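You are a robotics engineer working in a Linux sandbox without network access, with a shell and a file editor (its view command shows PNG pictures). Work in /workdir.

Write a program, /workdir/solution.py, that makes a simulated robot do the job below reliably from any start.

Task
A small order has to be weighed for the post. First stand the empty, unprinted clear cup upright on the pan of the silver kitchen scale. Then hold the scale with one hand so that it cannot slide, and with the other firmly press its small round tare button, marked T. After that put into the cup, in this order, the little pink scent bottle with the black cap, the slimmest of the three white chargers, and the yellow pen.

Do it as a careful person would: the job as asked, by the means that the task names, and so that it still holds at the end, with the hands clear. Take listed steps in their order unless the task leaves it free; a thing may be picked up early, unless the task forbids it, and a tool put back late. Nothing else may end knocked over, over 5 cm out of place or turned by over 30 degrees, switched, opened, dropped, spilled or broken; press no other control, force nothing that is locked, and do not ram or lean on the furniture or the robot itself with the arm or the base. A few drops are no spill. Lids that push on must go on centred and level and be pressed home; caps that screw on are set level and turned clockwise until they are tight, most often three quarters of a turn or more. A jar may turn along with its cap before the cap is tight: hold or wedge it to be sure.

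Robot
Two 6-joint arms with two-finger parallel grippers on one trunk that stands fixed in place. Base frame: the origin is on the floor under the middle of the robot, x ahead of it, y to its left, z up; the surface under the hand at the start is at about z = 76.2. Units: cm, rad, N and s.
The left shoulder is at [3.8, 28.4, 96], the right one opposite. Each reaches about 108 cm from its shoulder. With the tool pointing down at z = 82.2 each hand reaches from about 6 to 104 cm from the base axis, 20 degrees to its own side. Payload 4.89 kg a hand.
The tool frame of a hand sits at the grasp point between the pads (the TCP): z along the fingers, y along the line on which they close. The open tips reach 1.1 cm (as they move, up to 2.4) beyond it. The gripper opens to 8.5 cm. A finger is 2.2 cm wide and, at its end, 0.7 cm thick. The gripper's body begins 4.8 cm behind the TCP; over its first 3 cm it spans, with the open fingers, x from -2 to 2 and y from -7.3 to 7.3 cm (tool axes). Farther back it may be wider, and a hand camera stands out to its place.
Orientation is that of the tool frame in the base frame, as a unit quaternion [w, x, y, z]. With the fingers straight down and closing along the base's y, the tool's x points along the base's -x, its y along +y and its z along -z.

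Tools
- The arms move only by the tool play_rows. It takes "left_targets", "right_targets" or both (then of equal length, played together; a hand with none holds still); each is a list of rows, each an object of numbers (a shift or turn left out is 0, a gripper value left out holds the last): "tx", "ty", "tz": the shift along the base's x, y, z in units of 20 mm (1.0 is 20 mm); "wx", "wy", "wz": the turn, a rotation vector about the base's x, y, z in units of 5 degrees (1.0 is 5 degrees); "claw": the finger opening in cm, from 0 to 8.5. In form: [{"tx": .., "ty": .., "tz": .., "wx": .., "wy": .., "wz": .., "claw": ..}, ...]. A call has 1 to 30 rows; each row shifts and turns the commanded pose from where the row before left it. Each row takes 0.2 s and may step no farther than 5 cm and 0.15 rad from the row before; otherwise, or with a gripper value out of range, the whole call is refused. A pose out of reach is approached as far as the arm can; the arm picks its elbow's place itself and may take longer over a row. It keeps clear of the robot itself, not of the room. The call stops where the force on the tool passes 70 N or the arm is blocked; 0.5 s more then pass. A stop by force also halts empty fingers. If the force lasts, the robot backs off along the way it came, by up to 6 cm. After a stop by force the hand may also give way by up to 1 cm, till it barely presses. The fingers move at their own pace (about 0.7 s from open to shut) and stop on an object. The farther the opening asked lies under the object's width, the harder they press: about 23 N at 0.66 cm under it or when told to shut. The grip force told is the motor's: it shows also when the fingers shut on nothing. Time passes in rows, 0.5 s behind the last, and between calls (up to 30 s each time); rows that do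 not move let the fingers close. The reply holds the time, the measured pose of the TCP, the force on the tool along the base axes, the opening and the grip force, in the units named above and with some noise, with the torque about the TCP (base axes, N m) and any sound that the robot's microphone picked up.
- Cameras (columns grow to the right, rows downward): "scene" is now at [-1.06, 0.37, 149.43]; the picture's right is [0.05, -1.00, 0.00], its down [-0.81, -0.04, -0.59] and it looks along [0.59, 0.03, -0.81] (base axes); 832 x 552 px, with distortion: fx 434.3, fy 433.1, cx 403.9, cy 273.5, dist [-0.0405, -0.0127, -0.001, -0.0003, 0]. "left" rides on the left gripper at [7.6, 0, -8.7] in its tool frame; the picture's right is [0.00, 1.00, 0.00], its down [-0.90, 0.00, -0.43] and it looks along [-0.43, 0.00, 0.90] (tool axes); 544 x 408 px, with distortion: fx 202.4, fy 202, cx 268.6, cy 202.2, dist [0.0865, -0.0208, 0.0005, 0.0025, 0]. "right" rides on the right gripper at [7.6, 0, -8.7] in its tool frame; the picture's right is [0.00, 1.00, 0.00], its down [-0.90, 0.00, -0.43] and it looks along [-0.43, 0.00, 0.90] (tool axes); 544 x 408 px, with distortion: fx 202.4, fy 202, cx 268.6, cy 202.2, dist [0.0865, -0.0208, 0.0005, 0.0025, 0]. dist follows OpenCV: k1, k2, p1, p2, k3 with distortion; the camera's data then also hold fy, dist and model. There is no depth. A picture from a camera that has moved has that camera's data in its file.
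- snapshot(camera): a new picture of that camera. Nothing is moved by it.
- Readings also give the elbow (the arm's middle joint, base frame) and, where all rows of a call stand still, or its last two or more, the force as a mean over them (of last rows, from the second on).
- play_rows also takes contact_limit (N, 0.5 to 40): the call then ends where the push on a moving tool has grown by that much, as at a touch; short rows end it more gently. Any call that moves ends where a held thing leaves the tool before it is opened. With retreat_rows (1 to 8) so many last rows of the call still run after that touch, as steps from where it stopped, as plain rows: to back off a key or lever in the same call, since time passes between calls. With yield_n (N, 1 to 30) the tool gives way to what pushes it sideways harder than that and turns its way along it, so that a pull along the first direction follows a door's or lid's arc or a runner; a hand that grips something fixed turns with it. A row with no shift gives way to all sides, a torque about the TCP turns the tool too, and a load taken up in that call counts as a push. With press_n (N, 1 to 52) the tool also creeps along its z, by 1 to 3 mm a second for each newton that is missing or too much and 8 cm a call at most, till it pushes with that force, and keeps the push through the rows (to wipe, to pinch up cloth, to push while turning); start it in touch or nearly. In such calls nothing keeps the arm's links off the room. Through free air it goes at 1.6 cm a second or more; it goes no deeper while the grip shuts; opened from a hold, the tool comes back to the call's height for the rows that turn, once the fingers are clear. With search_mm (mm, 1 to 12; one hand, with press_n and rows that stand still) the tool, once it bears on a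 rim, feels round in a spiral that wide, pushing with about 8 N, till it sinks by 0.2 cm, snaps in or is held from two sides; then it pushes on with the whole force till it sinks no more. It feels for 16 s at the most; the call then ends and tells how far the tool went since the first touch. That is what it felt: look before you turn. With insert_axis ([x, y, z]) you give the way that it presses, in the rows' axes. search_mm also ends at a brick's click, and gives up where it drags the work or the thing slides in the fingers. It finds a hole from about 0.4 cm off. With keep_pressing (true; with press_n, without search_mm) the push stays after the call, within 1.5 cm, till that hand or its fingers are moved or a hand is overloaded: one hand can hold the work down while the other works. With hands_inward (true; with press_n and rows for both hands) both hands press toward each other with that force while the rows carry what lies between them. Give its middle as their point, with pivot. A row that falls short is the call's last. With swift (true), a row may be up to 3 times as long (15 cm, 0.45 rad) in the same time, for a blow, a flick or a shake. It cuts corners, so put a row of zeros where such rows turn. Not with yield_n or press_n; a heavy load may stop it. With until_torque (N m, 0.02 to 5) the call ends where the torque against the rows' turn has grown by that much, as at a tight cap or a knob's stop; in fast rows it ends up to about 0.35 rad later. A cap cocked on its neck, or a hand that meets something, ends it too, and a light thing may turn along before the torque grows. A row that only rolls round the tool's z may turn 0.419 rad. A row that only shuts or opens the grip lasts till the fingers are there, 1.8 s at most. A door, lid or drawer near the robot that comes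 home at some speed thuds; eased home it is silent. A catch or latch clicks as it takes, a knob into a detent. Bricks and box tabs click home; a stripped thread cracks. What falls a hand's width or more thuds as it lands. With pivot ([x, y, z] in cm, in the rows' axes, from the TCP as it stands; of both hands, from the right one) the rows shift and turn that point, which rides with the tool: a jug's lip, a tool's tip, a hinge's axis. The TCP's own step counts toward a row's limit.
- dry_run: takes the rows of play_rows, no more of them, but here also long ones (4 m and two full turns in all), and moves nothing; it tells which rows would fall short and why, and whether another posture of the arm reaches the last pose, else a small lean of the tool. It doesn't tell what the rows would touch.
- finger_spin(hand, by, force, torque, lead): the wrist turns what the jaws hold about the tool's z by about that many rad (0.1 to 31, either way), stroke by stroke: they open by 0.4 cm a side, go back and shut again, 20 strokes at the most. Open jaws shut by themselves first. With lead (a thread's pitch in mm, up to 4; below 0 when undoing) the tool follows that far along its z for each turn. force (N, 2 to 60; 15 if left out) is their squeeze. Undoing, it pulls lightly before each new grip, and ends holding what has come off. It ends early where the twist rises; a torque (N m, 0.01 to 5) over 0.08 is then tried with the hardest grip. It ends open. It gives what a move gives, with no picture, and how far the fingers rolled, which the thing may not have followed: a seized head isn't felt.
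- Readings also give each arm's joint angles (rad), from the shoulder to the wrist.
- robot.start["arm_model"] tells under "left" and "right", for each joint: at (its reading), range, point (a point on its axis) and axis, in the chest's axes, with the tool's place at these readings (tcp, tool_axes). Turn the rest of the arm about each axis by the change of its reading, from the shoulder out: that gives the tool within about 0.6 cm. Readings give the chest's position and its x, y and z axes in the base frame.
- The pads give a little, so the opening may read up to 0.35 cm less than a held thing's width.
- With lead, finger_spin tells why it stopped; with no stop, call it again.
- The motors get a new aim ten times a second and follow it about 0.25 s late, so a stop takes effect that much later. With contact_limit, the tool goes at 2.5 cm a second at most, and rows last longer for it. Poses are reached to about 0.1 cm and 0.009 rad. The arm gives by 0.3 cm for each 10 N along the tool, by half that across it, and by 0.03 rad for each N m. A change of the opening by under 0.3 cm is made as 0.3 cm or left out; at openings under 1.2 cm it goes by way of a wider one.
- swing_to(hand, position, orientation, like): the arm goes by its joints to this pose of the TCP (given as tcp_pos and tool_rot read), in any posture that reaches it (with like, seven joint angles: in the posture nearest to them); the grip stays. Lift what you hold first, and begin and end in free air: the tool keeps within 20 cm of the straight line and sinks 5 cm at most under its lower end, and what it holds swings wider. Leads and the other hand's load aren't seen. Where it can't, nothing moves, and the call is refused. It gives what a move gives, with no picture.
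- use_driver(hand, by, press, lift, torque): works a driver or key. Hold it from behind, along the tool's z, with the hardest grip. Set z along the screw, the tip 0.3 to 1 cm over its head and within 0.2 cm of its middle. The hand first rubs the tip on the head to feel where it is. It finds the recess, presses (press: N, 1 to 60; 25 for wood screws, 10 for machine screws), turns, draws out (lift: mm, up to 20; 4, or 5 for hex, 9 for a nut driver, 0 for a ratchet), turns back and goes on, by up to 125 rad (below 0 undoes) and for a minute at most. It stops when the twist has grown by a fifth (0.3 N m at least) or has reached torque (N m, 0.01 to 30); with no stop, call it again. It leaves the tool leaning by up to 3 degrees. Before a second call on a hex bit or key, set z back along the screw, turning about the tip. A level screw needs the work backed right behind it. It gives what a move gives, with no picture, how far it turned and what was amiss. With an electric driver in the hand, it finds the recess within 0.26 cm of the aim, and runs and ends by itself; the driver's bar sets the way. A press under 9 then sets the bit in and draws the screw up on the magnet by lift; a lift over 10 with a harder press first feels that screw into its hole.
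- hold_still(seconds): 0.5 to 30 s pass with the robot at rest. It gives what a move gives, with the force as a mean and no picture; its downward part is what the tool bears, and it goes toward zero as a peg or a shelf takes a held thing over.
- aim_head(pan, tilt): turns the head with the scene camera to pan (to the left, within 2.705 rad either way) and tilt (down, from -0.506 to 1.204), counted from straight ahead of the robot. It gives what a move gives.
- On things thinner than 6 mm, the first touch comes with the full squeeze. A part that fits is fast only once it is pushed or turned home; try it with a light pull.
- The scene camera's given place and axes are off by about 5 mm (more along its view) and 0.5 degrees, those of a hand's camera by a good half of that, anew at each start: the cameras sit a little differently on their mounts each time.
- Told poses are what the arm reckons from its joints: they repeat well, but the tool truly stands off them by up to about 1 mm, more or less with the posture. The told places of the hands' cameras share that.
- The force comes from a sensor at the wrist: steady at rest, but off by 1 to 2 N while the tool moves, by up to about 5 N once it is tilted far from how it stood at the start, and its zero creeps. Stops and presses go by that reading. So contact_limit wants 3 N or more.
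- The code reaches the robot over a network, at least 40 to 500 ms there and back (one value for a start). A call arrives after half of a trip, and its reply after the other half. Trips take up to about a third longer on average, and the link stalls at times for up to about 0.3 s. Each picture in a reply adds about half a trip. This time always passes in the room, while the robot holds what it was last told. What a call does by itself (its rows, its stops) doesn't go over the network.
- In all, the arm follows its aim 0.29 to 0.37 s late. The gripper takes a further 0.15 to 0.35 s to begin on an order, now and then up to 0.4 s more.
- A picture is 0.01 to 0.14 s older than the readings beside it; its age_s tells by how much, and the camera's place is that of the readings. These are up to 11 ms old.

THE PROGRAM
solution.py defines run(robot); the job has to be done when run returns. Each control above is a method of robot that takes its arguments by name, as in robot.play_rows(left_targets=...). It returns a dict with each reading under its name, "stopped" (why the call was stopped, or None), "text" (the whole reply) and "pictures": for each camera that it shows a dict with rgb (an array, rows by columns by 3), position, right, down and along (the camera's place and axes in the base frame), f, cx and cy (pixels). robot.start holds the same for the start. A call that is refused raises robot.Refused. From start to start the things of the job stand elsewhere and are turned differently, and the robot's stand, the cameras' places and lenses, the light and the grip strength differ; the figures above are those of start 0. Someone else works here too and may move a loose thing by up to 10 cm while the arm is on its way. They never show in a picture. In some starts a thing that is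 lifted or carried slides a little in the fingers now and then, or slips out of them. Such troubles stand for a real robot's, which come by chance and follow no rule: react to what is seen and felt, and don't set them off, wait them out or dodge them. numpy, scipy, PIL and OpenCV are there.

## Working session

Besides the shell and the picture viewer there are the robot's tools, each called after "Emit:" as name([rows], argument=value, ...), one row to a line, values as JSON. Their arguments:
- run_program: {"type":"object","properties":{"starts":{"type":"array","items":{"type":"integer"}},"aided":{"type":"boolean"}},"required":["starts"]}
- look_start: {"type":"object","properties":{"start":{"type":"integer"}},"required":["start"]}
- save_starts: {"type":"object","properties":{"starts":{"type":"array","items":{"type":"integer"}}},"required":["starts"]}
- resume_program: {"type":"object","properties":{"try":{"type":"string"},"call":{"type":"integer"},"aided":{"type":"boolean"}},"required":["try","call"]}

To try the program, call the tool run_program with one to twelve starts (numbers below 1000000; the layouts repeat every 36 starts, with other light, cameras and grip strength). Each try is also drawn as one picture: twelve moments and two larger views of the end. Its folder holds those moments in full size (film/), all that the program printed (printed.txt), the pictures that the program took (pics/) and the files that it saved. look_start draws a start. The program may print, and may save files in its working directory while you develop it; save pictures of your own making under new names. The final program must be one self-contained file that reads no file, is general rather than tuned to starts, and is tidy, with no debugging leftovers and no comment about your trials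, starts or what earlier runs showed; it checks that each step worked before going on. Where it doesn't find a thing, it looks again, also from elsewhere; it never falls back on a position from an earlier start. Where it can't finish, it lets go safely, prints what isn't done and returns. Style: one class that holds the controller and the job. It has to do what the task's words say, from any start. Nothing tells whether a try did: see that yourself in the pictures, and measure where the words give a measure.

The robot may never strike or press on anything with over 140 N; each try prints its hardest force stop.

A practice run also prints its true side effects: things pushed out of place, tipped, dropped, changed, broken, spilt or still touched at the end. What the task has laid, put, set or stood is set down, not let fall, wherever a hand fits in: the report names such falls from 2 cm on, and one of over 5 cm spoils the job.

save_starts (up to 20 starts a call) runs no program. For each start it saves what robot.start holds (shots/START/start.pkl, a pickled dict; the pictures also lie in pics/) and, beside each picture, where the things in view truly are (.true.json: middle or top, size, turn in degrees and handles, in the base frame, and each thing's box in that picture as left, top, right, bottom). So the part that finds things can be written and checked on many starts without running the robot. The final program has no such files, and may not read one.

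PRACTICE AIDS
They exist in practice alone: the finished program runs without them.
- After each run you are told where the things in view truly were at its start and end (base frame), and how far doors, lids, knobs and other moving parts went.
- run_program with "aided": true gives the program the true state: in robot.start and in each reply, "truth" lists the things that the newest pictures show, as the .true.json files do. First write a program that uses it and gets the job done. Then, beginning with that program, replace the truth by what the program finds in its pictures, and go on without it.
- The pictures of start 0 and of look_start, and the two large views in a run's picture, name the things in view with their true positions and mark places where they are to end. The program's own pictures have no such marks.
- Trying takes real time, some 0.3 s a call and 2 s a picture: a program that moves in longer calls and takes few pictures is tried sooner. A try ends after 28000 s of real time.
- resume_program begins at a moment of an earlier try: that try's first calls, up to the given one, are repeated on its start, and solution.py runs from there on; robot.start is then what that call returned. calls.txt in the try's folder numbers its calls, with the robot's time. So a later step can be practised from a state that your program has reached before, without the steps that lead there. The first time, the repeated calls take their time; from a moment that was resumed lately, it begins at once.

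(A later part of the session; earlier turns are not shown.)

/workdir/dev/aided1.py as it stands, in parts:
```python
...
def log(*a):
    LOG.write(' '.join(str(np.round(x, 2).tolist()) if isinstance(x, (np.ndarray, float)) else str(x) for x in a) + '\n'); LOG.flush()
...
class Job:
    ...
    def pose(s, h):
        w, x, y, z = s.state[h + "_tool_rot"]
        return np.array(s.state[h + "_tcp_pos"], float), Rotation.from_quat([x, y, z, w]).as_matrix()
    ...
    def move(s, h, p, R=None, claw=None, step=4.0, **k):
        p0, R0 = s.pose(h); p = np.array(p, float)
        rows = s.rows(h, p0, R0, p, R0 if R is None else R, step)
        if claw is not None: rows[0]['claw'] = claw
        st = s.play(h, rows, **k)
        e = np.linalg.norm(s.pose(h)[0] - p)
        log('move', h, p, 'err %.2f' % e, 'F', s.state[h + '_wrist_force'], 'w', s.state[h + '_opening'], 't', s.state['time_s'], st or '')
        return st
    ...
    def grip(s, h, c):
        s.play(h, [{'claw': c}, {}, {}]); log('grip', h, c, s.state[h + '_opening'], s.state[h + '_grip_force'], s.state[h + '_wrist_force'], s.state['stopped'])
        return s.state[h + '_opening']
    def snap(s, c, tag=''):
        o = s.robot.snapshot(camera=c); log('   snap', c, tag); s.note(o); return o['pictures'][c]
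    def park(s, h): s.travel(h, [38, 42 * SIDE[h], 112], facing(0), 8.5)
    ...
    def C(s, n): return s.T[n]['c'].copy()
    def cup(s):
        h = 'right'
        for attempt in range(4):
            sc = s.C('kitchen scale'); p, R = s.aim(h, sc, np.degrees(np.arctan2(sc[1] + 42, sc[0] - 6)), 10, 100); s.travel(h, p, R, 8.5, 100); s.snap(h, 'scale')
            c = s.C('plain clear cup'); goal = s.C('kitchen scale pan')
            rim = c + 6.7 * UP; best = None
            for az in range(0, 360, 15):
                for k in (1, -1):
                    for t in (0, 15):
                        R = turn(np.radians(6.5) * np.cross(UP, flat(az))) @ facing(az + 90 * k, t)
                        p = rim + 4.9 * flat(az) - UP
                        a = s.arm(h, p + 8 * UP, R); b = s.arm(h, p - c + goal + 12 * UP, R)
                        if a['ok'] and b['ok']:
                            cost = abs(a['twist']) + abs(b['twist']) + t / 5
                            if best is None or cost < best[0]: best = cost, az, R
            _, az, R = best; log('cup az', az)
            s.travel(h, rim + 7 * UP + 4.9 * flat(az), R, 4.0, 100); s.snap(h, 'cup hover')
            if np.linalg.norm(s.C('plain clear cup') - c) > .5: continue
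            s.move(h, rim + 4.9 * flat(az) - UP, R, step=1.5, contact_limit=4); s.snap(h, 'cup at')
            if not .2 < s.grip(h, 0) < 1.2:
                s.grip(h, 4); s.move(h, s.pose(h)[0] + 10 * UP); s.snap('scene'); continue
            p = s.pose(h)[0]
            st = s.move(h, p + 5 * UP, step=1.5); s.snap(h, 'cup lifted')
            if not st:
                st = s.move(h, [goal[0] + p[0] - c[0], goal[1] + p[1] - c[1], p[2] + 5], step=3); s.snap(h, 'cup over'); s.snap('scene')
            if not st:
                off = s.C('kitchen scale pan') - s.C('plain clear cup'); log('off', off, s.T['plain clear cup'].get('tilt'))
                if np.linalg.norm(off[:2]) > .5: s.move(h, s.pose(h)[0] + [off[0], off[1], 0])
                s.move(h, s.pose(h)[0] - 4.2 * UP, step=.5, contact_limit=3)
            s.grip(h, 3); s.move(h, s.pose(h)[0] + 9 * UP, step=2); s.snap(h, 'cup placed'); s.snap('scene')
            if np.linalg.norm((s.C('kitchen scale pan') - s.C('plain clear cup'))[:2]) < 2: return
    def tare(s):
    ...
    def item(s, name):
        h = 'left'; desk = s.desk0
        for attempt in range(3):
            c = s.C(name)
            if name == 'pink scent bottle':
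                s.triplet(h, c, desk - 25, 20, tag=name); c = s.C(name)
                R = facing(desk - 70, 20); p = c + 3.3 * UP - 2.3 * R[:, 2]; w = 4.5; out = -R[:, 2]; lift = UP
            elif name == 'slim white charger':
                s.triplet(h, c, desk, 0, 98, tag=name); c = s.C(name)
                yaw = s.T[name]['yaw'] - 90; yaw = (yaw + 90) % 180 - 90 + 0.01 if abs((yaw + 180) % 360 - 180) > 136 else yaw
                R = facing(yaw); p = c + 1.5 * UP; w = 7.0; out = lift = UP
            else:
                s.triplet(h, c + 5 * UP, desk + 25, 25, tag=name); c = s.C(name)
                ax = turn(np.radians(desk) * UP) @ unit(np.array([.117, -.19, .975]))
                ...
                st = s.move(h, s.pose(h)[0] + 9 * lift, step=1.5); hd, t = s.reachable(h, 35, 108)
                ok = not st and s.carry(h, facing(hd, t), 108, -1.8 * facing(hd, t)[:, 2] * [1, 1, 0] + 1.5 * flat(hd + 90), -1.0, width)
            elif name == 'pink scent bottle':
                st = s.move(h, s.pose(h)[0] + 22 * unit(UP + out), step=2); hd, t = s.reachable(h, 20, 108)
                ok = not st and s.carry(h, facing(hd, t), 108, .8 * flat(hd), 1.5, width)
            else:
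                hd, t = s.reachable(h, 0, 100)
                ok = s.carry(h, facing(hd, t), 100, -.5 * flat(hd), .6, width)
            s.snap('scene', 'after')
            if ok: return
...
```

```bash
cd /workdir && for s in 1 4 17; do echo == $s; grep -n -B2 -E "TRUTH (kitchen scale |plain)" runs/010_start$s/log.txt | cut -c1-150 | head -24; grep -E "stopped|grip" runs/010_start$s/log.txt | grep -v "changed by" | cut -c1-220 | head -22; done
```

```text
== 1
38-move right [28.26, 33.81, 98.48] err 0.05 F [0.5, 0.2, -0.3] w 3.0 t 53.2 
39-   snap right cup placed
40:      TRUTH plain clear cup [35.1, -34.1, 82.9] -> [34.1, 23.3, 4.4] -166.0 83
41-   snap scene 
42:      TRUTH plain clear cup [34.1, 23.3, 4.4] -> [33.5, 22.6, 4.4] -146.0 83
--
48-move right [36.96, 19.14, 18.1] err 60.52 F [-0.4, 1.6, 0.8] w 4.2 t 60.4 stopped in row 8 (right hand): the force on the tool passed its limit at 
49-   snap right cup hover
50:      TRUTH kitchen scale pan [31.9, 2.5, 78.0] -> [31.3, -5.1, 78.0] 152.0 None
51:      TRUTH kitchen scale [32.7, 4.1, 77.1] -> [32.2, -3.5, 77.1] 152.0 0
52:      TRUTH kitchen scale tare button [31.8, 14.3, 78.1] -> [31.3, 6.7, 78.1] None None
--
202-move left [33.61, 24.52, 106.4] err 0.08 F [1.1, -0.3, 0.8] w 1.68 t 257.0 
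203-   snap left released
204:      TRUTH plain clear cup [33.6, 22.7, 4.4] -> [35.4, 24.2, 4.4] 84.0 83
grip right 0 0.53 27.9 [0.5, 0.1, 1.0] None
grip right 3 3.0 0.0 [-0.6, 0.2, 0.4] None
move right [36.96, 19.14, 18.1] err 60.52 F [-0.4, 1.6, 0.8] w 4.2 t 60.4 stopped in row 8 (right hand): the force on the tool passed its limit at 70 N (the readings are from after the stop); the commanded pose is now th
grip right 0 0.0 24.4 [0.0, 0.8, -0.3] None
grip right 4 4.01 0.1 [-0.4, 1.3, 1.2] None
move right [37.06, 19.24, 18.1] err 60.52 F [-1.6, -1.0, 5.1] w 4.03 t 74.1 stopped in row 8 (right hand): the force on the tool passed its limit at 70 N (the readings are from after the stop); the commanded pose is now 
grip right 0 0.0 24.1 [-0.1, 0.8, -0.5] None
grip right 4 4.01 0.0 [-0.8, 1.5, 1.9] None
move right [37.06, 19.24, 18.1] err 60.52 F [-1.8, -1.1, 5.4] w 4.03 t 87.9 stopped in row 8 (right hand): the force on the tool passed its limit at 70 N (the readings are from after the stop); the commanded pose is now 
grip right 0 0.0 22.9 [0.3, 0.3, 0.1] None
grip right 4 4.01 0.0 [-0.4, 1.2, 2.1] None
grip left 0 2.52 29.2 [0.4, -0.4, 0.5] None
grip left 3.12 3.12 0.0 [0.7, -1.7, 1.4] None
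grip left 0 6.0 29.8 [0.1, -0.6, -0.2] None
grip left 6.6 6.6 0.0 [0.2, 0.2, 0.3] None
grip left 0 1.08 29.9 [-0.3, -1.3, 1.1] None
grip left 1.68 1.68 0.1 [1.0, 0.1, 1.2] None
== 4
29-move right [48.31, -43.79, 93.62] err 0.10 F [-0.4, 0.5, -0.5] w 0.32 t 42.5 
30-   snap right cup lifted
31:      TRUTH plain clear cup [47.0, -48.5, 82.9] -> [47.1, -48.4, 87.9] -1.0 1
--
46-move right [48.37, -43.67, 101.6] err 0.05 F [0.0, -0.1, 0.2] w 4.0 t 60.0 
47-   snap right cup hover
48:      TRUTH plain clear cup [47.1, -48.4, 87.9] -> [36.9, 3.4, 82.9] 0.0 0
--
67-move right [44.5, -44.27, 98.41] err 0.05 F [-0.1, -0.2, -0.3] w 3.0 t 85.1 
68-   snap right cup placed
69:      TRUTH plain clear cup [36.9, 3.4, 82.9] -> [46.8, -48.3, 82.9] 0.0 0
--
81-move right [48.1, -43.56, 93.53] err 0.10 F [-0.2, -0.2, 0.1] w 0.27 t 99.7 
82-   snap right cup lifted
83:      TRUTH plain clear cup [46.8, -48.3, 82.9] -> [46.7, -48.3, 87.3] 0.0 0
--
117-move left [38.0, 42.0, 112.0] err 0.13 F [0.9, -0.1, 0.0] w 8.53 t 154.1 
118-   snap scene tared
119:      TRUTH plain clear cup [46.7, -48.3, 87.3] -> [37.1, 3.1, 82.9] 0.0 0
120:      TRUTH kitchen scale pan [41.9, -22.6, 78.0] -> [36.1, -21.1, 78.0] -168.0 None
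121:      TRUTH kitchen scale [41.4, -20.9, 77.1] -> [35.8, -19.3, 77.1] -168.0 0
122:      TRUTH kitchen scale tare button [33.7, -14.2, 78.1] -> [28.6, -12.1, 78.1] None None
--
181-move left [94.84, 20.35, 105.0] err 0.08 F [1.2, -0.2, 0.0] w 8.53 t 246.6 
grip right 0 0.32 22.9 [0.0, 0.0, 1.2] None
grip right 3 3.0 0.0 [-0.4, 0.2, 0.9] None
grip right 0 0.59 26.5 [-0.3, -0.3, 1.0] None
grip right 3 3.0 0.0 [-0.2, -0.1, 0.1] None
grip right 0 0.27 22.4 [0.0, 0.3, 0.6] None
grip right 3 3.0 0.0 [-0.2, -0.1, 0.7] None
grip left 0 2.51 28.0 [0.5, 0.9, 0.0] None
grip left 3.11 3.13 0.0 [0.7, 0.7, -0.2] None
grip left 0 5.99 28.0 [0.4, -0.1, 0.5] None
grip left 6.59 6.59 0.0 [0.8, 0.0, 0.8] None
grip left 0 1.08 28.0 [1.0, -0.3, 0.1] None
grip left 1.68 1.67 0.0 [0.5, 1.6, -1.0] None
== 17
29-move right [94.02, -44.48, 93.58] err 0.10 F [0.2, 0.6, -1.1] w 0.56 t 45.0 
30-   snap right cup lifted
31:      TRUTH plain clear cup [96.5, -48.7, 82.9] -> [96.4, -48.6, 87.8] 146.0 1
--
39-move right [45.3, 13.96, 98.42] err 0.02 F [0.4, 0.6, -1.0] w 3.01 t 58.3 
40-   snap right cup placed
41:      TRUTH plain clear cup [96.4, -48.6, 87.8] -> [40.6, 22.2, 4.4] -170.0 83
--
168-move left [39.97, 22.35, 104.8] err 0.05 F [-0.2, 0.1, 0.8] w 6.64 t 265.4 
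169-   snap left released
170:      TRUTH plain clear cup [40.4, 22.1, 4.3] -> [45.6, 24.6, 4.4] -158.0 83
--
200-move left [45.26, 26.39, 106.4] err 0.04 F [-0.4, -0.2, 1.3] w 1.68 t 306.7 
201-   snap left released
202:      TRUTH plain clear cup [45.6, 24.6, 4.4] -> [61.4, 19.4, 4.3] -41.0 84
grip right 0 0.56 21.0 [0.0, 0.3, 0.8] None
grip right 3 3.01 0.1 [0.1, 0.4, -0.2] None
grip right 0 0.0 16.6 [-0.2, 0.3, 0.7] None
grip right 4 4.0 0.2 [-0.6, 0.1, 0.8] None
grip right 0 0.0 15.9 [0.4, 0.4, 0.6] None
grip right 4 4.0 0.0 [0.2, 0.3, 0.3] None
grip right 0 0.0 17.1 [-0.2, 0.0, -0.3] None
grip right 4 4.0 0.1 [-0.6, -0.1, -0.4] None
grip left 0 2.53 22.9 [0.2, -0.2, 1.9] None
grip left 3.13 3.12 0.0 [0.0, 0.2, 1.0] None
grip left 0 6.0 23.0 [0.3, -0.1, 0.7] None
grip left 6.6 6.59 0.0 [0.2, -0.6, 1.2] None
grip left 0 1.09 22.7 [0.9, 0.8, 0.2] None
grip left 1.69 1.68 0.1 [-0.2, -0.3, 1.0] None
```

```bash
cd /workdir && python3 - <<'E'
s=open('dev/aided1.py').read()
s=s.replace("""                off = s.C('kitchen scale pan') - s.C('plain clear cup'); log('off', off, s.T['plain clear cup'].get('tilt'))
                if np.linalg.norm(off[:2]) > .5: s.move(h, s.pose(h)[0] + [off[0], off[1], 0])
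""","""                off = s.C('kitchen scale pan') - goal; log('off', off, s.T['plain clear cup'].get('tilt'))
                if np.linalg.norm(off[:2]) > .5: s.move(h, s.pose(h)[0] + [off[0], off[1], 0])
""")
s=s.replace("""s.snap(h, 'cup placed'); s.snap('scene')
""","""s.snap(h, 'cup placed'); s.park(h); s.snap('scene')
""")
s=s.replace("if not .2 < s.grip(h, 0) < 1.2:","if not .12 < s.grip(h, 0) < 1.2:")
s=s.replace("""            c = s.C('plain clear cup'); goal = s.C('kitchen scale pan')
""","""            c = s.C('plain clear cup'); goal = s.C('kitchen scale pan')
            if c[2] < 82: raise RuntimeError('cup fallen')
""")
s=s.replace("""            c = s.C(name)
            if name == 'pink scent bottle':""","""            c = s.C(name)
            if c[2] < 70: break
            if name == 'pink scent bottle':""")
s=s.replace("""            s.snap('scene', 'after')""","""            s.park(h); s.snap('scene', 'after')""")
open('dev/aided1.py','w').write(s)
E
cp dev/aided1.py solution.py
```

```text
(no output)
```

Emit:
run_program(starts=[0,1,4,17,2,3,6,8], aided=true)

```text
start 0: the program ran to its end; ended at 248 s after 146 calls; force stops 0; side effects: cup high tipped; cup high was dropped, not set down; picture: runs/011_start0/film.png
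truly, at the start (base frame, cm): plain clear cup middle [41.7, -31.1, 82.9], turned 120.0 degrees; kitchen scale pan top [29.3, -12.1, 78.0], turned 171.0 degrees; kitchen scale middle [29.6, -10.3, 77.1], turned 171.0 degrees; kitchen scale tare button middle [25.6, -0.9, 78.1], slid to -0.0 (shut 0.0, open 0.2); pink scent bottle middle [83.4, 37.2, 79.2], turned -90.0 degrees; slim white charger middle [59.7, 29.1, 79.6], turned 180.0 degrees; yellow pen middle [92.5, 29.9, 84.4], turned -91.0 degrees; small white charger middle [59.3, 20.4, 80.5], turned 80.0 degrees; long coiled cable middle [58.5, 20.0, 80.0], turned -90.0 degrees; spray button middle [80.7, 32.0, 98.0], slid to -0.0 (shut 0.0, open 0.6); narrow coiled cable middle [53.7, 22.5, 78.4], turned 90.0 degrees; gum packet middle [52.6, -17.9, 76.9], turned -93.0 degrees; gum packet middle [55.5, -17.9, 76.9], turned -92.0 degrees; big white charger middle [66.5, 25.8, 81.2], turned -149.0 degrees; gum packet middle [58.4, -17.9, 76.9], turned -97.0 degrees; flat white case middle [54.4, 22.8, 77.3], turned -90.0 degrees
truly, at the end (base frame, cm): plain clear cup middle [72.0, 23.4, 87.1], turned 180.0 degrees; kitchen scale pan top [29.3, -12.1, 78.0], turned 171.0 degrees; kitchen scale middle [29.6, -10.3, 77.1], turned 171.0 degrees; kitchen scale tare button middle [25.6, -0.9, 78.1], slid to -0.0 (shut 0.0, open 0.2); pink scent bottle middle [74.0, 25.7, 85.1], turned -8.0 degrees; slim white charger middle [71.5, 28.3, 85.6], turned 135.0 degrees; yellow pen middle [78.5, 29.1, 76.7], turned -156.0 degrees; flat empty bag middle [56.1, -44.0, 76.4]; black mouse middle [57.2, 35.1, 78.0], turned -87.0 degrees; big mostly teal gum bag middle [65.1, 44.1, 82.5], turned -90.0 degrees; narrow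 coiled cable middle [53.7, 22.5, 78.4], turned 90.0 degrees; lime plastic token middle [48.2, 22.4, 76.4], turned -90.0 degrees; flat white case middle [54.4, 22.8, 77.3], turned -90.0 degrees; calculator middle [57.0, -58.0, 77.2], turned -98.0 degrees; long coiled cable middle [58.5, 20.0, 80.0], turned -90.0 degrees; small white charger middle [59.3, 20.4, 80.5], turned 80.0 degrees
truly, parts that move: kitchen scale tare button slides from 0 (shut) to 2 (open) mm: -0 at the start, -0 to -0 on the way, -0 at the end; spray button slides from 0 (shut) to 6 (open) mm: -0 at the start, -0 to -0 on the way, -0 at the end

start 1: the program ran to its end; ended at 260 s after 170 calls; force stops 0; side effects: none; picture: runs/011_start1/film.png
truly, at the start (base frame, cm): plain clear cup middle [35.1, -34.1, 82.9], turned 21.0 degrees; kitchen scale pan top [31.9, 2.5, 78.0], turned 152.0 degrees; kitchen scale middle [32.7, 4.1, 77.1], turned 152.0 degrees; kitchen scale tare button middle [31.8, 14.3, 78.1], slid to -0.0 (shut 0.0, open 0.2); pink scent bottle middle [83.4, 37.2, 79.2], turned -90.0 degrees; slim white charger middle [59.7, 29.1, 79.6], turned 180.0 degrees; yellow pen middle [92.5, 29.9, 84.4], turned -91.0 degrees; spray button middle [80.7, 32.0, 98.0], slid to -0.0 (shut 0.0, open 0.6); gum packet middle [55.6, -12.0, 76.9], turned -83.0 degrees; gum packet middle [52.7, -12.0, 76.9], turned -81.0 degrees; white gum tray middle [57.0, -12.0, 77.7], turned -90.0 degrees; gum packet middle [58.5, -12.0, 76.9], turned -92.0 degrees; gum packet middle [55.6, -17.9, 76.9], turned -92.0 degrees; gum packet middle [52.7, -17.9, 76.9], turned -93.0 degrees; gum packet middle [55.6, -6.1, 76.9], turned -85.0 degrees; gum packet middle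 [58.5, -17.9, 76.9], turned -97.0 degrees
truly, at the end (base frame, cm): plain clear cup middle [32.0, 2.6, 84.7], turned 21.0 degrees; kitchen scale pan top [31.9, 2.5, 78.0], turned 152.0 degrees; kitchen scale middle [32.7, 4.1, 77.1], turned 152.0 degrees; kitchen scale tare button middle [31.8, 14.3, 78.1], slid to -0.0 (shut 0.0, open 0.2); pink scent bottle middle [32.9, 1.1, 81.4], turned -83.0 degrees; slim white charger middle [30.3, 3.3, 81.4], turned -107.0 degrees; yellow pen middle [34.6, 1.7, 85.8], turned -174.0 degrees; flat empty bag middle [56.1, -44.0, 76.4]; black mouse middle [57.2, 35.1, 78.0], turned -87.0 degrees; big mostly teal gum bag middle [65.0, 44.2, 82.5], turned -90.0 degrees; lime plastic token middle [48.2, 22.4, 76.4], turned -90.0 degrees; narrow coiled cable middle [54.1, 22.5, 78.4], turned 90.0 degrees; flat white case middle [54.8, 22.8, 77.3], turned -90.0 degrees; calculator middle [57.0, -58.0, 77.2], turned -98.0 degrees; long coiled cable middle [58.8, 20.0, 80.0], turned -90.0 degrees; small white charger middle [59.7, 20.4, 80.5], turned 80.0 degrees
truly, parts that move: kitchen scale tare button slides from 0 (shut) to 2 (open) mm: -0 at the start, -0 to -0 on the way, -0 at the end; spray button slides from 0 (shut) to 6 (open) mm: -0 at the start, -0 to -0 on the way, -0 at the end

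start 4: the program ran to its end; ended at 272 s after 176 calls; force stops 0; side effects: cup high tipped; spray bottle tipped; spray bottle was pushed out of place; cup high was dropped, not set down; picture: runs/011_start4/film.png
truly, at the start (base frame, cm): plain clear cup middle [47.0, -48.5, 82.9], turned -3.0 degrees; kitchen scale pan top [41.9, -22.6, 78.0], turned -164.0 degrees; kitchen scale middle [41.4, -20.9, 77.1], turned -164.0 degrees; kitchen scale tare button middle [33.7, -14.2, 78.1], slid to -0.0 (shut 0.0, open 0.2); pink scent bottle middle [88.4, 32.2, 79.2], turned -90.0 degrees; slim white charger middle [64.7, 24.1, 79.6], turned 180.0 degrees; yellow pen middle [97.5, 24.9, 84.4], turned -91.0 degrees; small white charger middle [64.3, 15.4, 80.5], turned 80.0 degrees; long coiled cable middle [63.5, 15.0, 80.0], turned -90.0 degrees; narrow coiled cable middle [58.7, 17.5, 78.4], turned 90.0 degrees; spray button middle [85.7, 27.0, 98.0], slid to -0.0 (shut 0.0, open 0.6); flat white case middle [59.4, 17.8, 77.3], turned -90.0 degrees; silver tin middle [65.4, 12.8, 77.9], turned -90.0 degrees; magenta basket middle [67.7, 16.4, 79.9], turned -90.0 degrees; lime plastic token middle [53.2, 17.4, 76.4], turned -90.0 degrees; big white charger middle [71.5, 20.9, 81.2], turned -149.0 degrees
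truly, at the end (base frame, cm): plain clear cup middle [88.1, 17.2, 83.5], turned 52.0 degrees; kitchen scale pan top [41.9, -22.6, 78.0], turned -164.0 degrees; kitchen scale middle [41.4, -20.9, 77.1], turned -164.0 degrees; kitchen scale tare button middle [33.7, -14.2, 78.1], slid to -0.0 (shut 0.0, open 0.2); pink scent bottle middle [87.0, 18.3, 79.8], turned -12.0 degrees; slim white charger middle [83.6, 18.6, 81.0], turned 99.0 degrees; yellow pen middle [85.0, 28.8, 76.9], turned 58.0 degrees; flat empty bag middle [61.1, -49.0, 76.4]; black mouse middle [62.2, 30.1, 78.0], turned -87.0 degrees; big mostly teal gum bag middle [70.0, 39.2, 82.5], turned -90.0 degrees; gum packet middle [57.7, -22.9, 76.9], turned -93.0 degrees
truly, parts that move: kitchen scale tare button slides from 0 (shut) to 2 (open) mm: -0 at the start, -0 to -0 on the way, -0 at the end; spray button slides from 0 (shut) to 6 (open) mm: -0 at the start, -0 to -0 on the way, -0 at the end

start 17: the program ran to its end; ended at 247 s after 146 calls; force stops 0; side effects: cup high tipped; spray bottle tipped; spray bottle was pushed out of place; cup high was dropped, not set down; picture: runs/011_start17/film.png
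truly, at the start (base frame, cm): plain clear cup middle [96.5, -48.7, 82.9], turned 147.0 degrees; kitchen scale pan top [72.1, -19.4, 78.0], turned 141.0 degrees; kitchen scale middle [73.3, -18.0, 77.1], turned 141.0 degrees; kitchen scale tare button middle [74.4, -7.8, 78.1], slid to -0.0 (shut 0.0, open 0.2); pink scent bottle middle [82.2, 42.9, 79.2], turned -45.0 degrees; slim white charger middle [71.1, 20.4, 79.6], turned -135.0 degrees; yellow pen middle [93.8, 44.1, 84.4], turned -46.0 degrees; big mostly teal gum bag middle [64.3, 34.8, 82.5], turned -45.0 degrees; spray button middle [83.9, 37.3, 98.0], slid to -0.0 (shut 0.0, open 0.6); black mouse middle [65.1, 22.8, 78.0], turned -42.0 degrees; gum packet middle [52.1, 48.6, 82.3], turned -17.0 degrees; gum packet middle [55.3, 49.7, 82.5], turned -27.0 degrees; gum packet middle [52.5, 44.1, 78.3], turned -165.0 degrees; gum packet middle [53.5, 50.1, 82.0], turned -145.0 degrees; gum packet middle [58.3, 44.1, 78.3], turned -85.0 degrees; gum packet middle [53.9, 49.4, 81.2], turned -175.0 degrees
truly, at the end (base frame, cm): plain clear cup middle [88.0, 36.5, 83.3], turned -104.0 degrees; kitchen scale pan top [72.1, -19.4, 78.0], turned 141.0 degrees; kitchen scale middle [73.3, -18.0, 77.1], turned 141.0 degrees; kitchen scale tare button middle [74.4, -7.8, 78.1], slid to -0.0 (shut 0.0, open 0.2); pink scent bottle middle [88.9, 38.0, 79.7], turned 59.0 degrees; slim white charger middle [89.3, 35.1, 79.9], turned -175.0 degrees; yellow pen middle [96.4, 43.0, 77.3], turned 151.0 degrees; gum packet middle [52.1, 48.6, 82.3], turned -17.0 degrees; gum packet middle [42.3, 48.0, 78.3], turned -138.0 degrees; gum packet middle [48.8, 52.3, 80.7], turned -75.0 degrees; gum packet middle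 [48.5, 47.4, 79.5], turned -29.0 degrees; gum packet middle [44.9, 53.8, 80.1], turned -133.0 degrees; gum packet middle [45.2, 50.5, 79.1], turned -128.0 degrees; gum packet middle [53.5, 50.1, 82.0], turned -145.0 degrees; gum packet middle [50.6, 49.4, 80.3], turned 163.0 degrees; gum packet middle [55.3, 49.7, 82.5], turned -27.0 degrees
truly, parts that move: kitchen scale tare button slides from 0 (shut) to 2 (open) mm: -0 at the start, -0 to -0 on the way, -0 at the end; spray button slides from 0 (shut) to 6 (open) mm: -0 at the start, -0 to -0 on the way, -0 at the end

start 2: the program ran to its end; ended at 237 s after 148 calls; force stops 0; side effects: cup high tipped; spray bottle tipped; spray bottle was pushed out of place; tied bag was pushed out of place; cup high was dropped, not set down; scent vial does not stay where it was left; picture: runs/011_start2/film.png
truly, at the start (base frame, cm): plain clear cup middle [34.2, -28.5, 82.9], turned -136.0 degrees; kitchen scale pan top [28.9, -7.0, 78.0], turned 81.0 degrees; kitchen scale middle [30.7, -7.3, 77.1], turned 81.0 degrees; kitchen scale tare button middle [40.0, -3.2, 78.1], slid to -0.0 (shut 0.0, open 0.2); pink scent bottle middle [83.4, 32.2, 79.2], turned -90.0 degrees; slim white charger middle [59.7, 24.1, 79.6], turned 180.0 degrees; yellow pen middle [92.5, 24.9, 84.4], turned -91.0 degrees; spray button middle [80.7, 27.0, 98.0], slid to -0.0 (shut 0.0, open 0.6); small white charger middle [59.3, 15.4, 80.5], turned 80.0 degrees; long coiled cable middle [58.5, 15.0, 80.0], turned -90.0 degrees; narrow coiled cable middle [53.7, 17.5, 78.4], turned 90.0 degrees; big white charger middle [66.5, 20.8, 81.2], turned -149.0 degrees; flat white case middle [54.4, 17.8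, 77.3], turned -90.0 degrees; magenta basket middle [62.7, 16.4, 79.9], turned -90.0 degrees; charger cable plug middle [70.1, 23.0, 81.2], turned -149.0 degrees; black mouse middle [57.2, 30.1, 78.0], turned -87.0 degrees
truly, at the end (base frame, cm): plain clear cup middle [82.5, 34.0, 82.4], turned -138.0 degrees; kitchen scale pan top [28.9, -7.0, 78.0], turned 81.0 degrees; kitchen scale middle [30.7, -7.3, 77.1], turned 81.0 degrees; kitchen scale tare button middle [40.0, -3.2, 78.1], slid to -0.0 (shut 0.0, open 0.2); pink scent bottle middle [81.5, 31.6, 79.4], turned -70.0 degrees; slim white charger middle [79.6, 30.0, 81.6], turned 143.0 degrees; yellow pen middle [80.5, 38.8, 79.4], turned 147.0 degrees; flat empty bag middle [56.1, -49.0, 76.4]; big mostly teal gum bag middle [64.6, 38.7, 82.5], turned -97.0 degrees; black mouse middle [57.2, 30.1, 78.0], turned -87.0 degrees; gum packet middle [52.6, -22.9, 76.9], turned -93.0 degrees; gum packet middle [55.5, -22.9, 76.9], turned -92.0 degrees; gum packet middle [66.1, 57.5, 82.3], turned -62.0 degrees; gum packet middle [63.3, 54.0, 78.3], turned 150.0 degrees; gum packet middle [62.9, 59.2, 79.5], turned -74.0 degrees; narrow coiled cable middle [53.7, 17.4, 78.4], turned 89.0 degrees
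truly, parts that move: kitchen scale tare button slides from 0 (shut) to 2 (open) mm: -0 at the start, -0 to -0 on the way, -0 at the end; spray button slides from 0 (shut) to 6 (open) mm: -0 at the start, -0 to -0 on the way, -0 at the end

start 3: the program ran to its end; ended at 270 s after 169 calls; force stops 0; side effects: none; picture: runs/011_start3/film.png
truly, at the start (base frame, cm): 
truly, at the end (base frame, cm): plain clear cup middle [33.0, 12.7, 84.7], turned -87.0 degrees; kitchen scale pan top [33.5, 12.3, 78.0], turned 16.0 degrees; kitchen scale middle [34.0, 10.6, 77.1], turned 16.0 degrees; kitchen scale tare button middle [41.7, 3.9, 78.1], slid to -0.0 (shut 0.0, open 0.2); pink scent bottle middle [34.3, 11.1, 81.4], turned -71.0 degrees; slim white charger middle [32.8, 13.2, 79.4], turned 33.0 degrees; yellow pen middle [35.1, 13.0, 85.4], turned -155.0 degrees; black scent cap middle [34.3, 11.1, 85.6], turned -71.0 degrees; lime plastic token middle [53.2, 27.4, 76.4], turned -90.0 degrees; black mouse middle [62.2, 40.1, 78.0], turned -87.0 degrees; narrow coiled cable middle [58.7, 27.5, 78.4], turned 90.0 degrees; flat empty bag middle [61.1, -39.0, 76.4]; flat white case middle [59.4, 27.8, 77.3], turned -90.0 degrees; calculator middle [62.0, -53.0, 77.2], turned -98.0 degrees; long coiled cable middle [63.5, 25.0, 80.0], turned -90.0 degrees; big mostly teal gum bag middle [70.0, 49.2, 82.5], turned -90.0 degrees
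truly, parts that move: kitchen scale tare button slides from 0 (shut) to 2 (open) mm: -0 at the start, -0 to -0 on the way, -0 at the end; spray button slides from 0 (shut) to 6 (open) mm: -0 at the start, -0 to -0 on the way, -0 at the end

start 6: the program ran to its end; ended at 258 s after 168 calls; force stops 0; side effects: cup high tipped; spray bottle tipped; spray bottle was pushed out of place; cup high was dropped, not set down; picture: runs/011_start6/film.png
truly, at the start (base frame, cm): plain clear cup middle [38.4, -42.5, 82.9], turned 84.0 degrees; kitchen scale pan top [33.3, -4.5, 78.0], turned 174.0 degrees; kitchen scale middle [33.5, -2.7, 77.1], turned 174.0 degrees; kitchen scale tare button middle [29.0, 6.5, 78.1], slid to -0.0 (shut 0.0, open 0.2); pink scent bottle middle [83.4, 37.2, 79.2], turned -90.0 degrees; slim white charger middle [59.7, 29.1, 79.6], turned 180.0 degrees; yellow pen middle [92.5, 29.9, 84.4], turned -91.0 degrees; spray button middle [80.7, 32.0, 98.0], slid to -0.0 (shut 0.0, open 0.6); small white charger middle [59.3, 20.4, 80.5], turned 80.0 degrees; long coiled cable middle [58.5, 20.0, 80.0], turned -90.0 degrees; narrow coiled cable middle [53.7, 22.5, 78.4], turned 90.0 degrees; big white charger middle [66.5, 25.8, 81.2], turned -149.0 degrees; flat white case middle [54.4, 22.8, 77.3], turned -90.0 degrees; gum packet middle [52.6, -17.9, 76.9], turned -93.0 degrees; gum packet middle [55.5, -17.9, 76.9], turned -92.0 degrees; magenta basket middle [62.7, 21.4, 79.9], turned -90.0 degrees
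truly, at the end (base frame, cm): plain clear cup middle [81.1, 19.3, 84.0], turned 175.0 degrees; kitchen scale pan top [33.3, -4.5, 78.0], turned 174.0 degrees; kitchen scale middle [33.5, -2.7, 77.1], turned 174.0 degrees; kitchen scale tare button middle [29.0, 6.5, 78.1], slid to -0.0 (shut 0.0, open 0.2); pink scent bottle middle [82.6, 20.0, 81.3], turned 15.0 degrees; slim white charger middle [80.1, 21.5, 80.8], turned -104.0 degrees; yellow pen middle [93.2, 31.8, 83.8], turned -108.0 degrees; flat empty bag middle [56.1, -44.0, 76.4]; black mouse middle [57.2, 35.1, 78.0], turned -87.0 degrees; big mostly teal gum bag middle [65.1, 44.1, 82.5], turned -90.0 degrees; narrow coiled cable middle [53.6, 22.5, 78.4], turned 90.0 degrees; lime plastic token middle [48.2, 22.4, 76.4], turned -90.0 degrees; flat white case middle [54.3, 22.8, 77.3], turned -90.0 degrees; calculator middle [57.0, -58.0, 77.2], turned -98.0 degrees; long coiled cable middle [58.4, 20.0, 80.0], turned -90.0 degrees; small white charger middle [59.3, 20.4, 80.5], turned 80.0 degrees
truly, parts that move: kitchen scale tare button slides from 0 (shut) to 2 (open) mm: -0 at the start, -0 to -0 on the way, -0 at the end; spray button slides from 0 (shut) to 6 (open) mm: -0 at the start, -0 to -0 on the way, -0 at the end

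start 8: the program ran to its end; ended at 230 s after 147 calls; force stops 0; side effects: spray bottle tipped; spray bottle was pushed out of place; cup high was dropped, not set down; pen was dropped, not set down; picture: runs/011_start8/film.png
truly, at the start (base frame, cm): plain clear cup middle [34.9, -28.2, 82.9], turned 98.0 degrees; kitchen scale pan top [30.6, 7.6, 78.0], turned 57.0 degrees; kitchen scale middle [32.1, 6.6, 77.1], turned 57.0 degrees; kitchen scale tare button middle [42.3, 6.6, 78.1], slid to -0.0 (shut 0.0, open 0.2); pink scent bottle middle [83.4, 37.2, 79.2], turned -90.0 degrees; slim white charger middle [59.7, 29.1, 79.6], turned 180.0 degrees; yellow pen middle [92.5, 29.9, 84.4], turned -91.0 degrees; spray button middle [80.7, 32.0, 98.0], slid to -0.0 (shut 0.0, open 0.6); small white charger middle [59.3, 20.4, 80.5], turned 80.0 degrees; long coiled cable middle [58.5, 20.0, 80.0], turned -90.0 degrees; big white charger middle [66.5, 25.9, 81.2], turned -149.0 degrees; narrow coiled cable middle [53.7, 22.5, 78.4], turned 90.0 degrees; charger cable plug middle [70.1, 28.0, 81.2], turned -149.0 degrees; flat white case middle [54.4, 22.8, 77.3], turned -90.0 degrees; magenta basket middle [62.7, 21.4, 79.9], turned -90.0 degrees; black mouse middle [57.2, 35.1, 78.0], turned -87.0 degrees
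truly, at the end (base frame, cm): plain clear cup middle [33.2, 41.4, 6.7], turned 26.0 degrees; kitchen scale pan top [30.6, 7.6, 78.0], turned 57.0 degrees; kitchen scale middle [32.1, 6.6, 77.1], turned 57.0 degrees; kitchen scale tare button middle [42.3, 6.6, 78.1], slid to -0.0 (shut 0.0, open 0.2); spray button middle [69.7, 40.0, 89.8], slid to -0.0 (shut 0.0, open 0.6); flat empty bag middle [56.1, -44.0, 76.4]; black mouse middle [57.2, 35.1, 78.0], turned -87.0 degrees; big mostly teal gum bag middle [65.0, 44.3, 82.5], turned -88.0 degrees; narrow coiled cable middle [53.6, 22.5, 78.4], turned 90.0 degrees; lime plastic token middle [48.2, 22.4, 76.4], turned -90.0 degrees; flat white case middle [54.3, 22.8, 77.3], turned -90.0 degrees; calculator middle [57.0, -58.0, 77.2], turned -98.0 degrees; long coiled cable middle [58.4, 20.0, 80.0], turned -90.0 degrees; small white charger middle [59.3, 20.4, 80.5], turned 80.0 degrees; gum packet middle [52.7, -17.9, 76.9], turned -93.0 degrees
truly, parts that move: kitchen scale tare button slides from 0 (shut) to 2 (open) mm: -0 at the start, -0 to -0 on the way, -0 at the end; spray button slides from 0 (shut) to 6 (open) mm: -0 at the start, -0 to -0 on the way, -0 at the end
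```

```bash
cd /workdir; for s in 0 1 4 17 2 3 6 8; do echo == $s; grep -E "TRUTH|left the" runs/011_start$s/log.txt | grep -vE "cap|cable|case|small|button|pan|gum" | sed 's/TRUTH//; s/plain clear //; s/  */ /g' | cut -c1-110 | head -16; done; tail -32 runs/011_start0/log.txt | cut -c1-140
```

```text
== 0
 cup [41.7, -31.1, 82.9] -> [41.7, -31.1, 87.9] 120.0 0
 cup [41.7, -31.1, 87.9] -> [29.2, -12.1, 84.7] 120.0 0
 pink scent bottle [83.4, 37.2, 79.2] -> [83.4, 37.2, 83.1] -90.0 0
 pink scent bottle [83.4, 37.2, 83.1] -> [30.5, -13.7, 81.4] -75.0 0
 slim white charger [59.7, 29.1, 79.6] -> [59.6, 29.1, 83.6] 180.0 0
 cup [29.2, -12.1, 84.7] -> [38.2, 42.0, 106.6] -171.0 1
 pink scent bottle [30.5, -13.7, 81.4] -> [40.2, 42.5, 103.2] -4.0 1
 slim white charger [59.6, 29.1, 83.6] -> [37.6, 42.7, 102.7] 90.0 149
 cup [38.2, 42.0, 106.6] -> [71.7, 23.2, 87.1] 177.0 75
 pink scent bottle [40.2, 42.5, 103.2] -> [73.8, 25.6, 85.5] -15.0 96
 slim white charger [37.6, 42.7, 102.7] -> [71.5, 28.2, 85.7] 138.0 101
 yellow pen [92.5, 29.9, 84.4] -> [92.9, 29.2, 88.2] -90.0 13
 yellow pen [92.9, 29.2, 88.2] -> [72.0, 24.7, 101.2] -134.0 1
 yellow pen [72.0, 24.7, 101.2] -> [72.0, 24.6, 98.9] -134.0 1
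 cup [71.7, 23.2, 87.1] -> [72.0, 23.4, 87.1] 180.0 74
 pink scent bottle [73.8, 25.6, 85.3] -> [74.0, 25.7, 85.1] -8.0 89
== 1
 cup [35.1, -34.1, 82.9] -> [32.1, 2.5, 84.7] 22.0 0
 pink scent bottle [83.4, 37.2, 79.2] -> [83.4, 37.2, 83.2] -90.0 0
 pink scent bottle [83.4, 37.2, 83.2] -> [33.0, 1.1, 81.4] -81.0 0
 slim white charger [59.7, 29.1, 79.6] -> [59.6, 29.1, 83.6] 180.0 0
move left [31.82, 2.92, 100.0] err 3.54 F [0.7, -0.1, 0.5] w 0.0 t 170.8 stopped in row 20 (left hand): the he
 slim white charger [59.6, 29.1, 83.6] -> [48.5, 30.8, 77.5] 84.0 90
 purple power bank [64.8, 27.2, 77.6] -> [65.2, 27.1, 77.6] -90.0 0
 magenta basket [62.7, 21.4, 79.9] -> [63.1, 21.3, 79.9] -90.0 0
 silver tin [60.4, 17.8, 77.9] -> [60.7, 17.8, 77.9] -90.0 0
 slim white charger [48.5, 30.8, 77.5] -> [48.4, 30.7, 81.5] 84.0 90
 slim white charger [48.4, 30.7, 81.5] -> [30.3, 3.3, 81.4] -128.0 90
 yellow pen [92.5, 29.9, 84.4] -> [93.0, 29.1, 88.2] -91.0 13
 yellow pen [93.0, 29.1, 88.2] -> [34.6, 1.7, 85.8] -174.0 17
== 4
 cup [47.0, -48.5, 82.9] -> [46.7, -40.2, 82.9] -5.0 0
 cup [46.7, -40.2, 82.9] -> [48.5, -39.9, 82.9] -36.0 0
 cup [48.5, -39.9, 82.9] -> [48.4, -40.0, 87.9] -36.0 0
 cup [48.4, -40.0, 87.9] -> [41.8, -22.7, 84.7] -36.0 0
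move left [88.16, 32.96, 88.61] err 0.04 F [0.8, 0.6, -0.1] w 0.0 t 132.4 stopped in row 4 (left hand): the he
 pink scent bottle [88.3, 32.3, 79.2] -> [88.3, 32.3, 83.2] -95.0 0
 pink scent bottle [88.3, 32.3, 83.2] -> [42.7, -24.1, 81.4] -87.0 0
 slim white charger [64.7, 24.1, 79.6] -> [64.8, 24.1, 83.7] 180.0 0
 cup [41.9, -22.7, 84.7] -> [37.8, 42.0, 106.5] 24.0 3
 pink scent bottle [42.7, -24.1, 81.4] -> [39.7, 41.9, 103.1] -23.0 3
 slim white charger [64.8, 24.1, 83.7] -> [37.0, 42.2, 101.2] 96.0 177
 cup [37.8, 42.0, 106.5] -> [88.0, 17.2, 83.6] 53.0 55
 pink scent bottle [39.7, 41.9, 103.1] -> [87.1, 18.3, 79.9] -9.0 63
 slim white charger [37.0, 42.2, 101.2] -> [83.6, 18.5, 80.9] 103.0 125
 tall clear spray bottle [85.7, 27.0, 86.7] -> [95.8, 20.2, 80.2] -41.0 82
 yellow pen [97.5, 24.9, 84.4] -> [98.0, 24.2, 88.3] -90.0 12
== 17
 cup [96.5, -48.7, 82.9] -> [96.4, -48.7, 87.9] 145.0 0
 cup [96.4, -48.7, 87.9] -> [72.1, -19.4, 84.7] 145.0 0
 pink scent bottle [82.2, 42.9, 79.2] -> [82.2, 42.9, 83.2] -45.0 1
 pink scent bottle [82.2, 42.9, 83.2] -> [73.5, -20.5, 81.4] -67.0 0
 slim white charger [71.1, 20.4, 79.6] -> [71.1, 20.4, 83.6] -135.0 0
 cup [72.1, -19.4, 84.7] -> [36.3, 41.6, 106.1] -167.0 16
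 pink scent bottle [73.5, -20.5, 81.4] -> [37.1, 41.9, 102.4] -22.0 17
 slim white charger [71.1, 20.4, 83.6] -> [33.9, 41.3, 103.3] 119.0 102
 cup [36.3, 41.6, 106.1] -> [95.9, 39.9, 98.7] -97.0 9
 pink scent bottle [37.1, 41.9, 102.4] -> [96.4, 42.1, 95.7] 49.0 9
 slim white charger [33.9, 41.3, 103.3] -> [95.8, 38.8, 95.2] -151.0 85
 cup [95.9, 39.9, 98.7] -> [90.1, 41.9, 98.9] -97.0 9
 pink scent bottle [96.4, 42.1, 95.7] -> [90.6, 44.1, 95.8] 49.0 9
 slim white charger [95.8, 38.8, 95.2] -> [90.1, 40.8, 95.4] -152.0 85
 tall clear spray bottle [83.9, 37.3, 86.7] -> [92.9, 29.4, 82.0] 63.0 71
 cup [90.1, 41.9, 98.9] -> [91.4, 36.1, 98.8] -98.0 9
== 2
 cup [34.2, -28.5, 82.9] -> [28.9, -6.9, 84.7] -135.0 0
 pink scent bottle [83.4, 32.2, 79.2] -> [83.4, 32.2, 83.3] -90.0 0
 pink scent bottle [83.4, 32.2, 83.3] -> [29.6, -8.5, 81.4] -87.0 0
 slim white charger [59.7, 24.1, 79.6] -> [59.6, 24.1, 83.5] 180.0 0
 cup [28.9, -6.9, 84.7] -> [38.1, 42.2, 106.4] -72.0 3
 pink scent bottle [29.6, -8.5, 81.4] -> [40.0, 42.2, 103.0] -26.0 3
 slim white charger [59.6, 24.1, 83.5] -> [37.5, 43.2, 102.7] 81.0 145
 cup [38.1, 42.2, 106.4] -> [81.3, 32.8, 82.5] -82.0 61
 pink scent bottle [40.0, 42.2, 103.0] -> [80.3, 31.2, 79.0] -60.0 71
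 slim white charger [37.5, 43.2, 102.7] -> [77.0, 31.0, 80.1] 102.0 118
 black pen [93.3, 28.5, 84.2] -> [93.6, 26.7, 84.2] -87.0 15
 black marker [89.1, 29.1, 84.7] -> [92.0, 29.1, 84.2] -79.0 23
 orange pen [91.5, 29.9, 84.0] -> [93.3, 28.0, 83.8] -83.0 20
 tall clear spray bottle [80.7, 27.0, 86.7] -> [90.2, 19.8, 80.8] -122.0 78
 cup [81.3, 32.8, 82.5] -> [81.1, 32.6, 82.2] -80.0 66
 pink scent bottle [80.3, 31.2, 79.0] -> [79.8, 30.8, 78.9] -61.0 75
== 3
 cup [49.8, -24.7, 82.9] -> [33.3, 12.3, 84.7] -87.0 0
 pink scent bottle [88.4, 42.2, 79.2] -> [88.4, 42.2, 83.2] -90.0 0
 pink scent bottle [88.4, 42.2, 83.2] -> [34.5, 11.1, 81.4] -73.0 0
 slim white charger [64.7, 34.1, 79.6] -> [64.7, 34.1, 83.6] 180.0 0
move left [64.69, 34.11, 100.0] err 0.02 F [0.4, -0.1, 0.0] w 2.89 t 175.4 stopped in row 5 (left hand): the h
 slim white charger [64.7, 34.1, 83.6] -> [65.6, 34.1, 79.6] -180.0 0
 slim white charger [65.6, 34.1, 79.6] -> [64.8, 34.0, 83.2] 180.0 12
 big white charger [71.5, 30.8, 81.2] -> [70.1, 30.8, 81.2] -149.0 0
 cup [33.3, 12.3, 84.7] -> [33.0, 12.7, 84.7] -87.0 0
 slim white charger [64.8, 34.0, 83.2] -> [32.8, 13.2, 79.4] 33.0 180
 yellow pen [97.5, 34.9, 84.4] -> [97.9, 34.3, 88.3] -91.0 13
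 yellow pen [97.9, 34.3, 88.3] -> [35.1, 13.0, 85.4] -155.0 26
== 6
 cup [38.4, -42.5, 82.9] -> [38.3, -42.4, 87.9] 83.0 0
 cup [38.3, -42.4, 87.9] -> [33.3, -4.5, 84.7] 83.0 0
 pink scent bottle [83.4, 37.2, 79.2] -> [83.4, 37.2, 83.2] -90.0 0
 pink scent bottle [83.4, 37.2, 83.2] -> [34.2, -5.9, 81.4] -83.0 0
 slim white charger [59.7, 29.1, 79.6] -> [59.7, 29.1, 83.6] -180.0 0
 cup [33.3, -4.5, 84.7] -> [38.4, 42.0, 106.5] 135.0 0
 pink scent bottle [34.2, -5.9, 81.4] -> [40.2, 42.2, 103.1] -36.0 0
 slim white charger [59.7, 29.1, 83.6] -> [36.7, 41.1, 103.1] -14.0 90
 cup [38.4, 42.0, 106.5] -> [89.9, 25.0, 98.2] 156.0 7
 pink scent bottle [40.2, 42.2, 103.1] -> [90.0, 26.2, 95.1] 3.0 34
 slim white charger [36.7, 41.1, 103.1] -> [88.8, 23.6, 94.7] -173.0 84
 yellow pen [92.5, 29.9, 84.4] -> [92.9, 30.9, 83.8] -103.0 26
 black pen [93.3, 33.5, 84.2] -> [93.6, 33.6, 84.2] -89.0 13
 teal highlighter [88.8, 31.6, 81.7] -> [89.1, 31.7, 81.7] -89.0 11
 tall clear spray bottle [80.7, 32.0, 86.7] -> [88.2, 26.2, 79.2] -94.0 88
 cup [89.9, 25.0, 98.2] -> [87.3, 30.4, 98.4] 156.0 8
== 8
 cup [34.9, -28.2, 82.9] -> [30.6, 7.6, 84.7] 98.0 0
 pink scent bottle [83.4, 37.2, 79.2] -> [83.4, 37.2, 83.2] -90.0 0
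 pink scent bottle [83.4, 37.2, 83.2] -> [31.6, 6.2, 81.4] -78.0 0
 slim white charger [59.7, 29.1, 79.6] -> [59.7, 29.1, 83.6] 180.0 0
 cup [30.6, 7.5, 84.7] -> [33.2, 41.4, 6.7] 26.0 0
 pink scent bottle [31.6, 6.2, 81.4] -> [31.6, 40.6, 3.6] 20.0 28
 slim white charger [59.7, 29.1, 83.6] -> [33.7, 41.9, 1.5] -29.0 175
 yellow pen [92.5, 29.9, 84.4] -> [93.0, 29.2, 88.3] -91.0 13
 yellow pen [93.0, 29.2, 88.3] -> [36.8, 41.9, 101.1] -117.0 1
 yellow pen [36.8, 41.9, 101.1] -> [36.7, 41.9, 100.8] -117.0 1
 yellow pen [36.7, 41.9, 100.8] -> [34.5, 39.7, 7.4] -90.0 26
      TRUTH black scent cap [40.3, 42.5, 107.4] -> [72.7, 21.6, 85.0] -15.0 96
move left [84.04, 25.96, 105.0] err 0.09 F [0.9, 1.8, 0.0] w 8.53 t 215.3 
   snap left yellow pen c
move left [85.28, 20.52, 105.0] err 0.10 F [2.4, 0.7, -1.6] w 3.01 t 218.0 
   snap left hover far
move left [89.54, 25.09, 96.55] err 0.09 F [1.6, 0.9, -0.4] w 3.01 t 224.1 
   snap left hover near
move left [92.38, 28.13, 90.92] err 0.05 F [1.0, 0.8, -0.1] w 3.01 t 228.1 
   snap left at
grip left 0 1.08 22.9 [1.1, 0.4, 0.0] None
move left [92.88, 27.38, 94.84] err 0.04 F [2.1, 0.6, -1.3] w 1.08 t 231.8 
   snap left lifted
      TRUTH yellow pen [92.5, 29.9, 84.4] -> [92.9, 29.2, 88.2] -90.0 13
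move left [93.93, 25.71, 103.6] err 0.10 F [1.3, 1.2, -0.7] w 1.08 t 234.1 
move left [93.96, 25.65, 108.0] err 0.07 F [1.4, 0.7, -1.4] w 1.08 t 235.4 
move left [71.12, 24.93, 108.0] err 0.11 F [1.1, 1.8, -0.7] w 1.08 t 237.8 
   snap left over cup
      TRUTH yellow pen [92.9, 29.2, 88.2] -> [72.0, 24.7, 101.2] -134.0 1
move left [71.12, 24.93, 95.4] err 10.30 F [0.3, 1.3, 1.0] w 1.08 t 240.2 stopped in row 2 (left hand): the force on the tool changed by as 
   snap left in cup
      TRUTH yellow pen [72.0, 24.7, 101.2] -> [72.0, 24.6, 98.9] -134.0 1
grip left 1.68 1.67 0.0 [0.1, 1.0, -0.6] None
move left [71.12, 24.93, 106.4] err 0.04 F [0.1, 1.1, -1.1] w 1.67 t 243.2 
   snap left released
      TRUTH plain clear cup [71.7, 23.2, 87.1] -> [72.0, 23.4, 87.1] 180.0 74
      TRUTH pink scent bottle [73.8, 25.6, 85.3] -> [74.0, 25.7, 85.1] -8.0 89
      TRUTH yellow pen [72.0, 24.6, 98.9] -> [78.5, 29.1, 76.7] -156.0 90
      TRUTH black scent cap [72.8, 21.6, 84.9] -> [73.4, 21.6, 85.2] -8.0 89
move left [38.0, 42.0, 112.0] err 0.05 F [0.0, 0.0, -0.1] w 8.53 t 246.3 
   snap scene after
move left [38.0, 42.0, 112.0] err 0.07 F [-0.9, 0.3, -0.3] w 8.53 t 247.6 
   snap scene end
```

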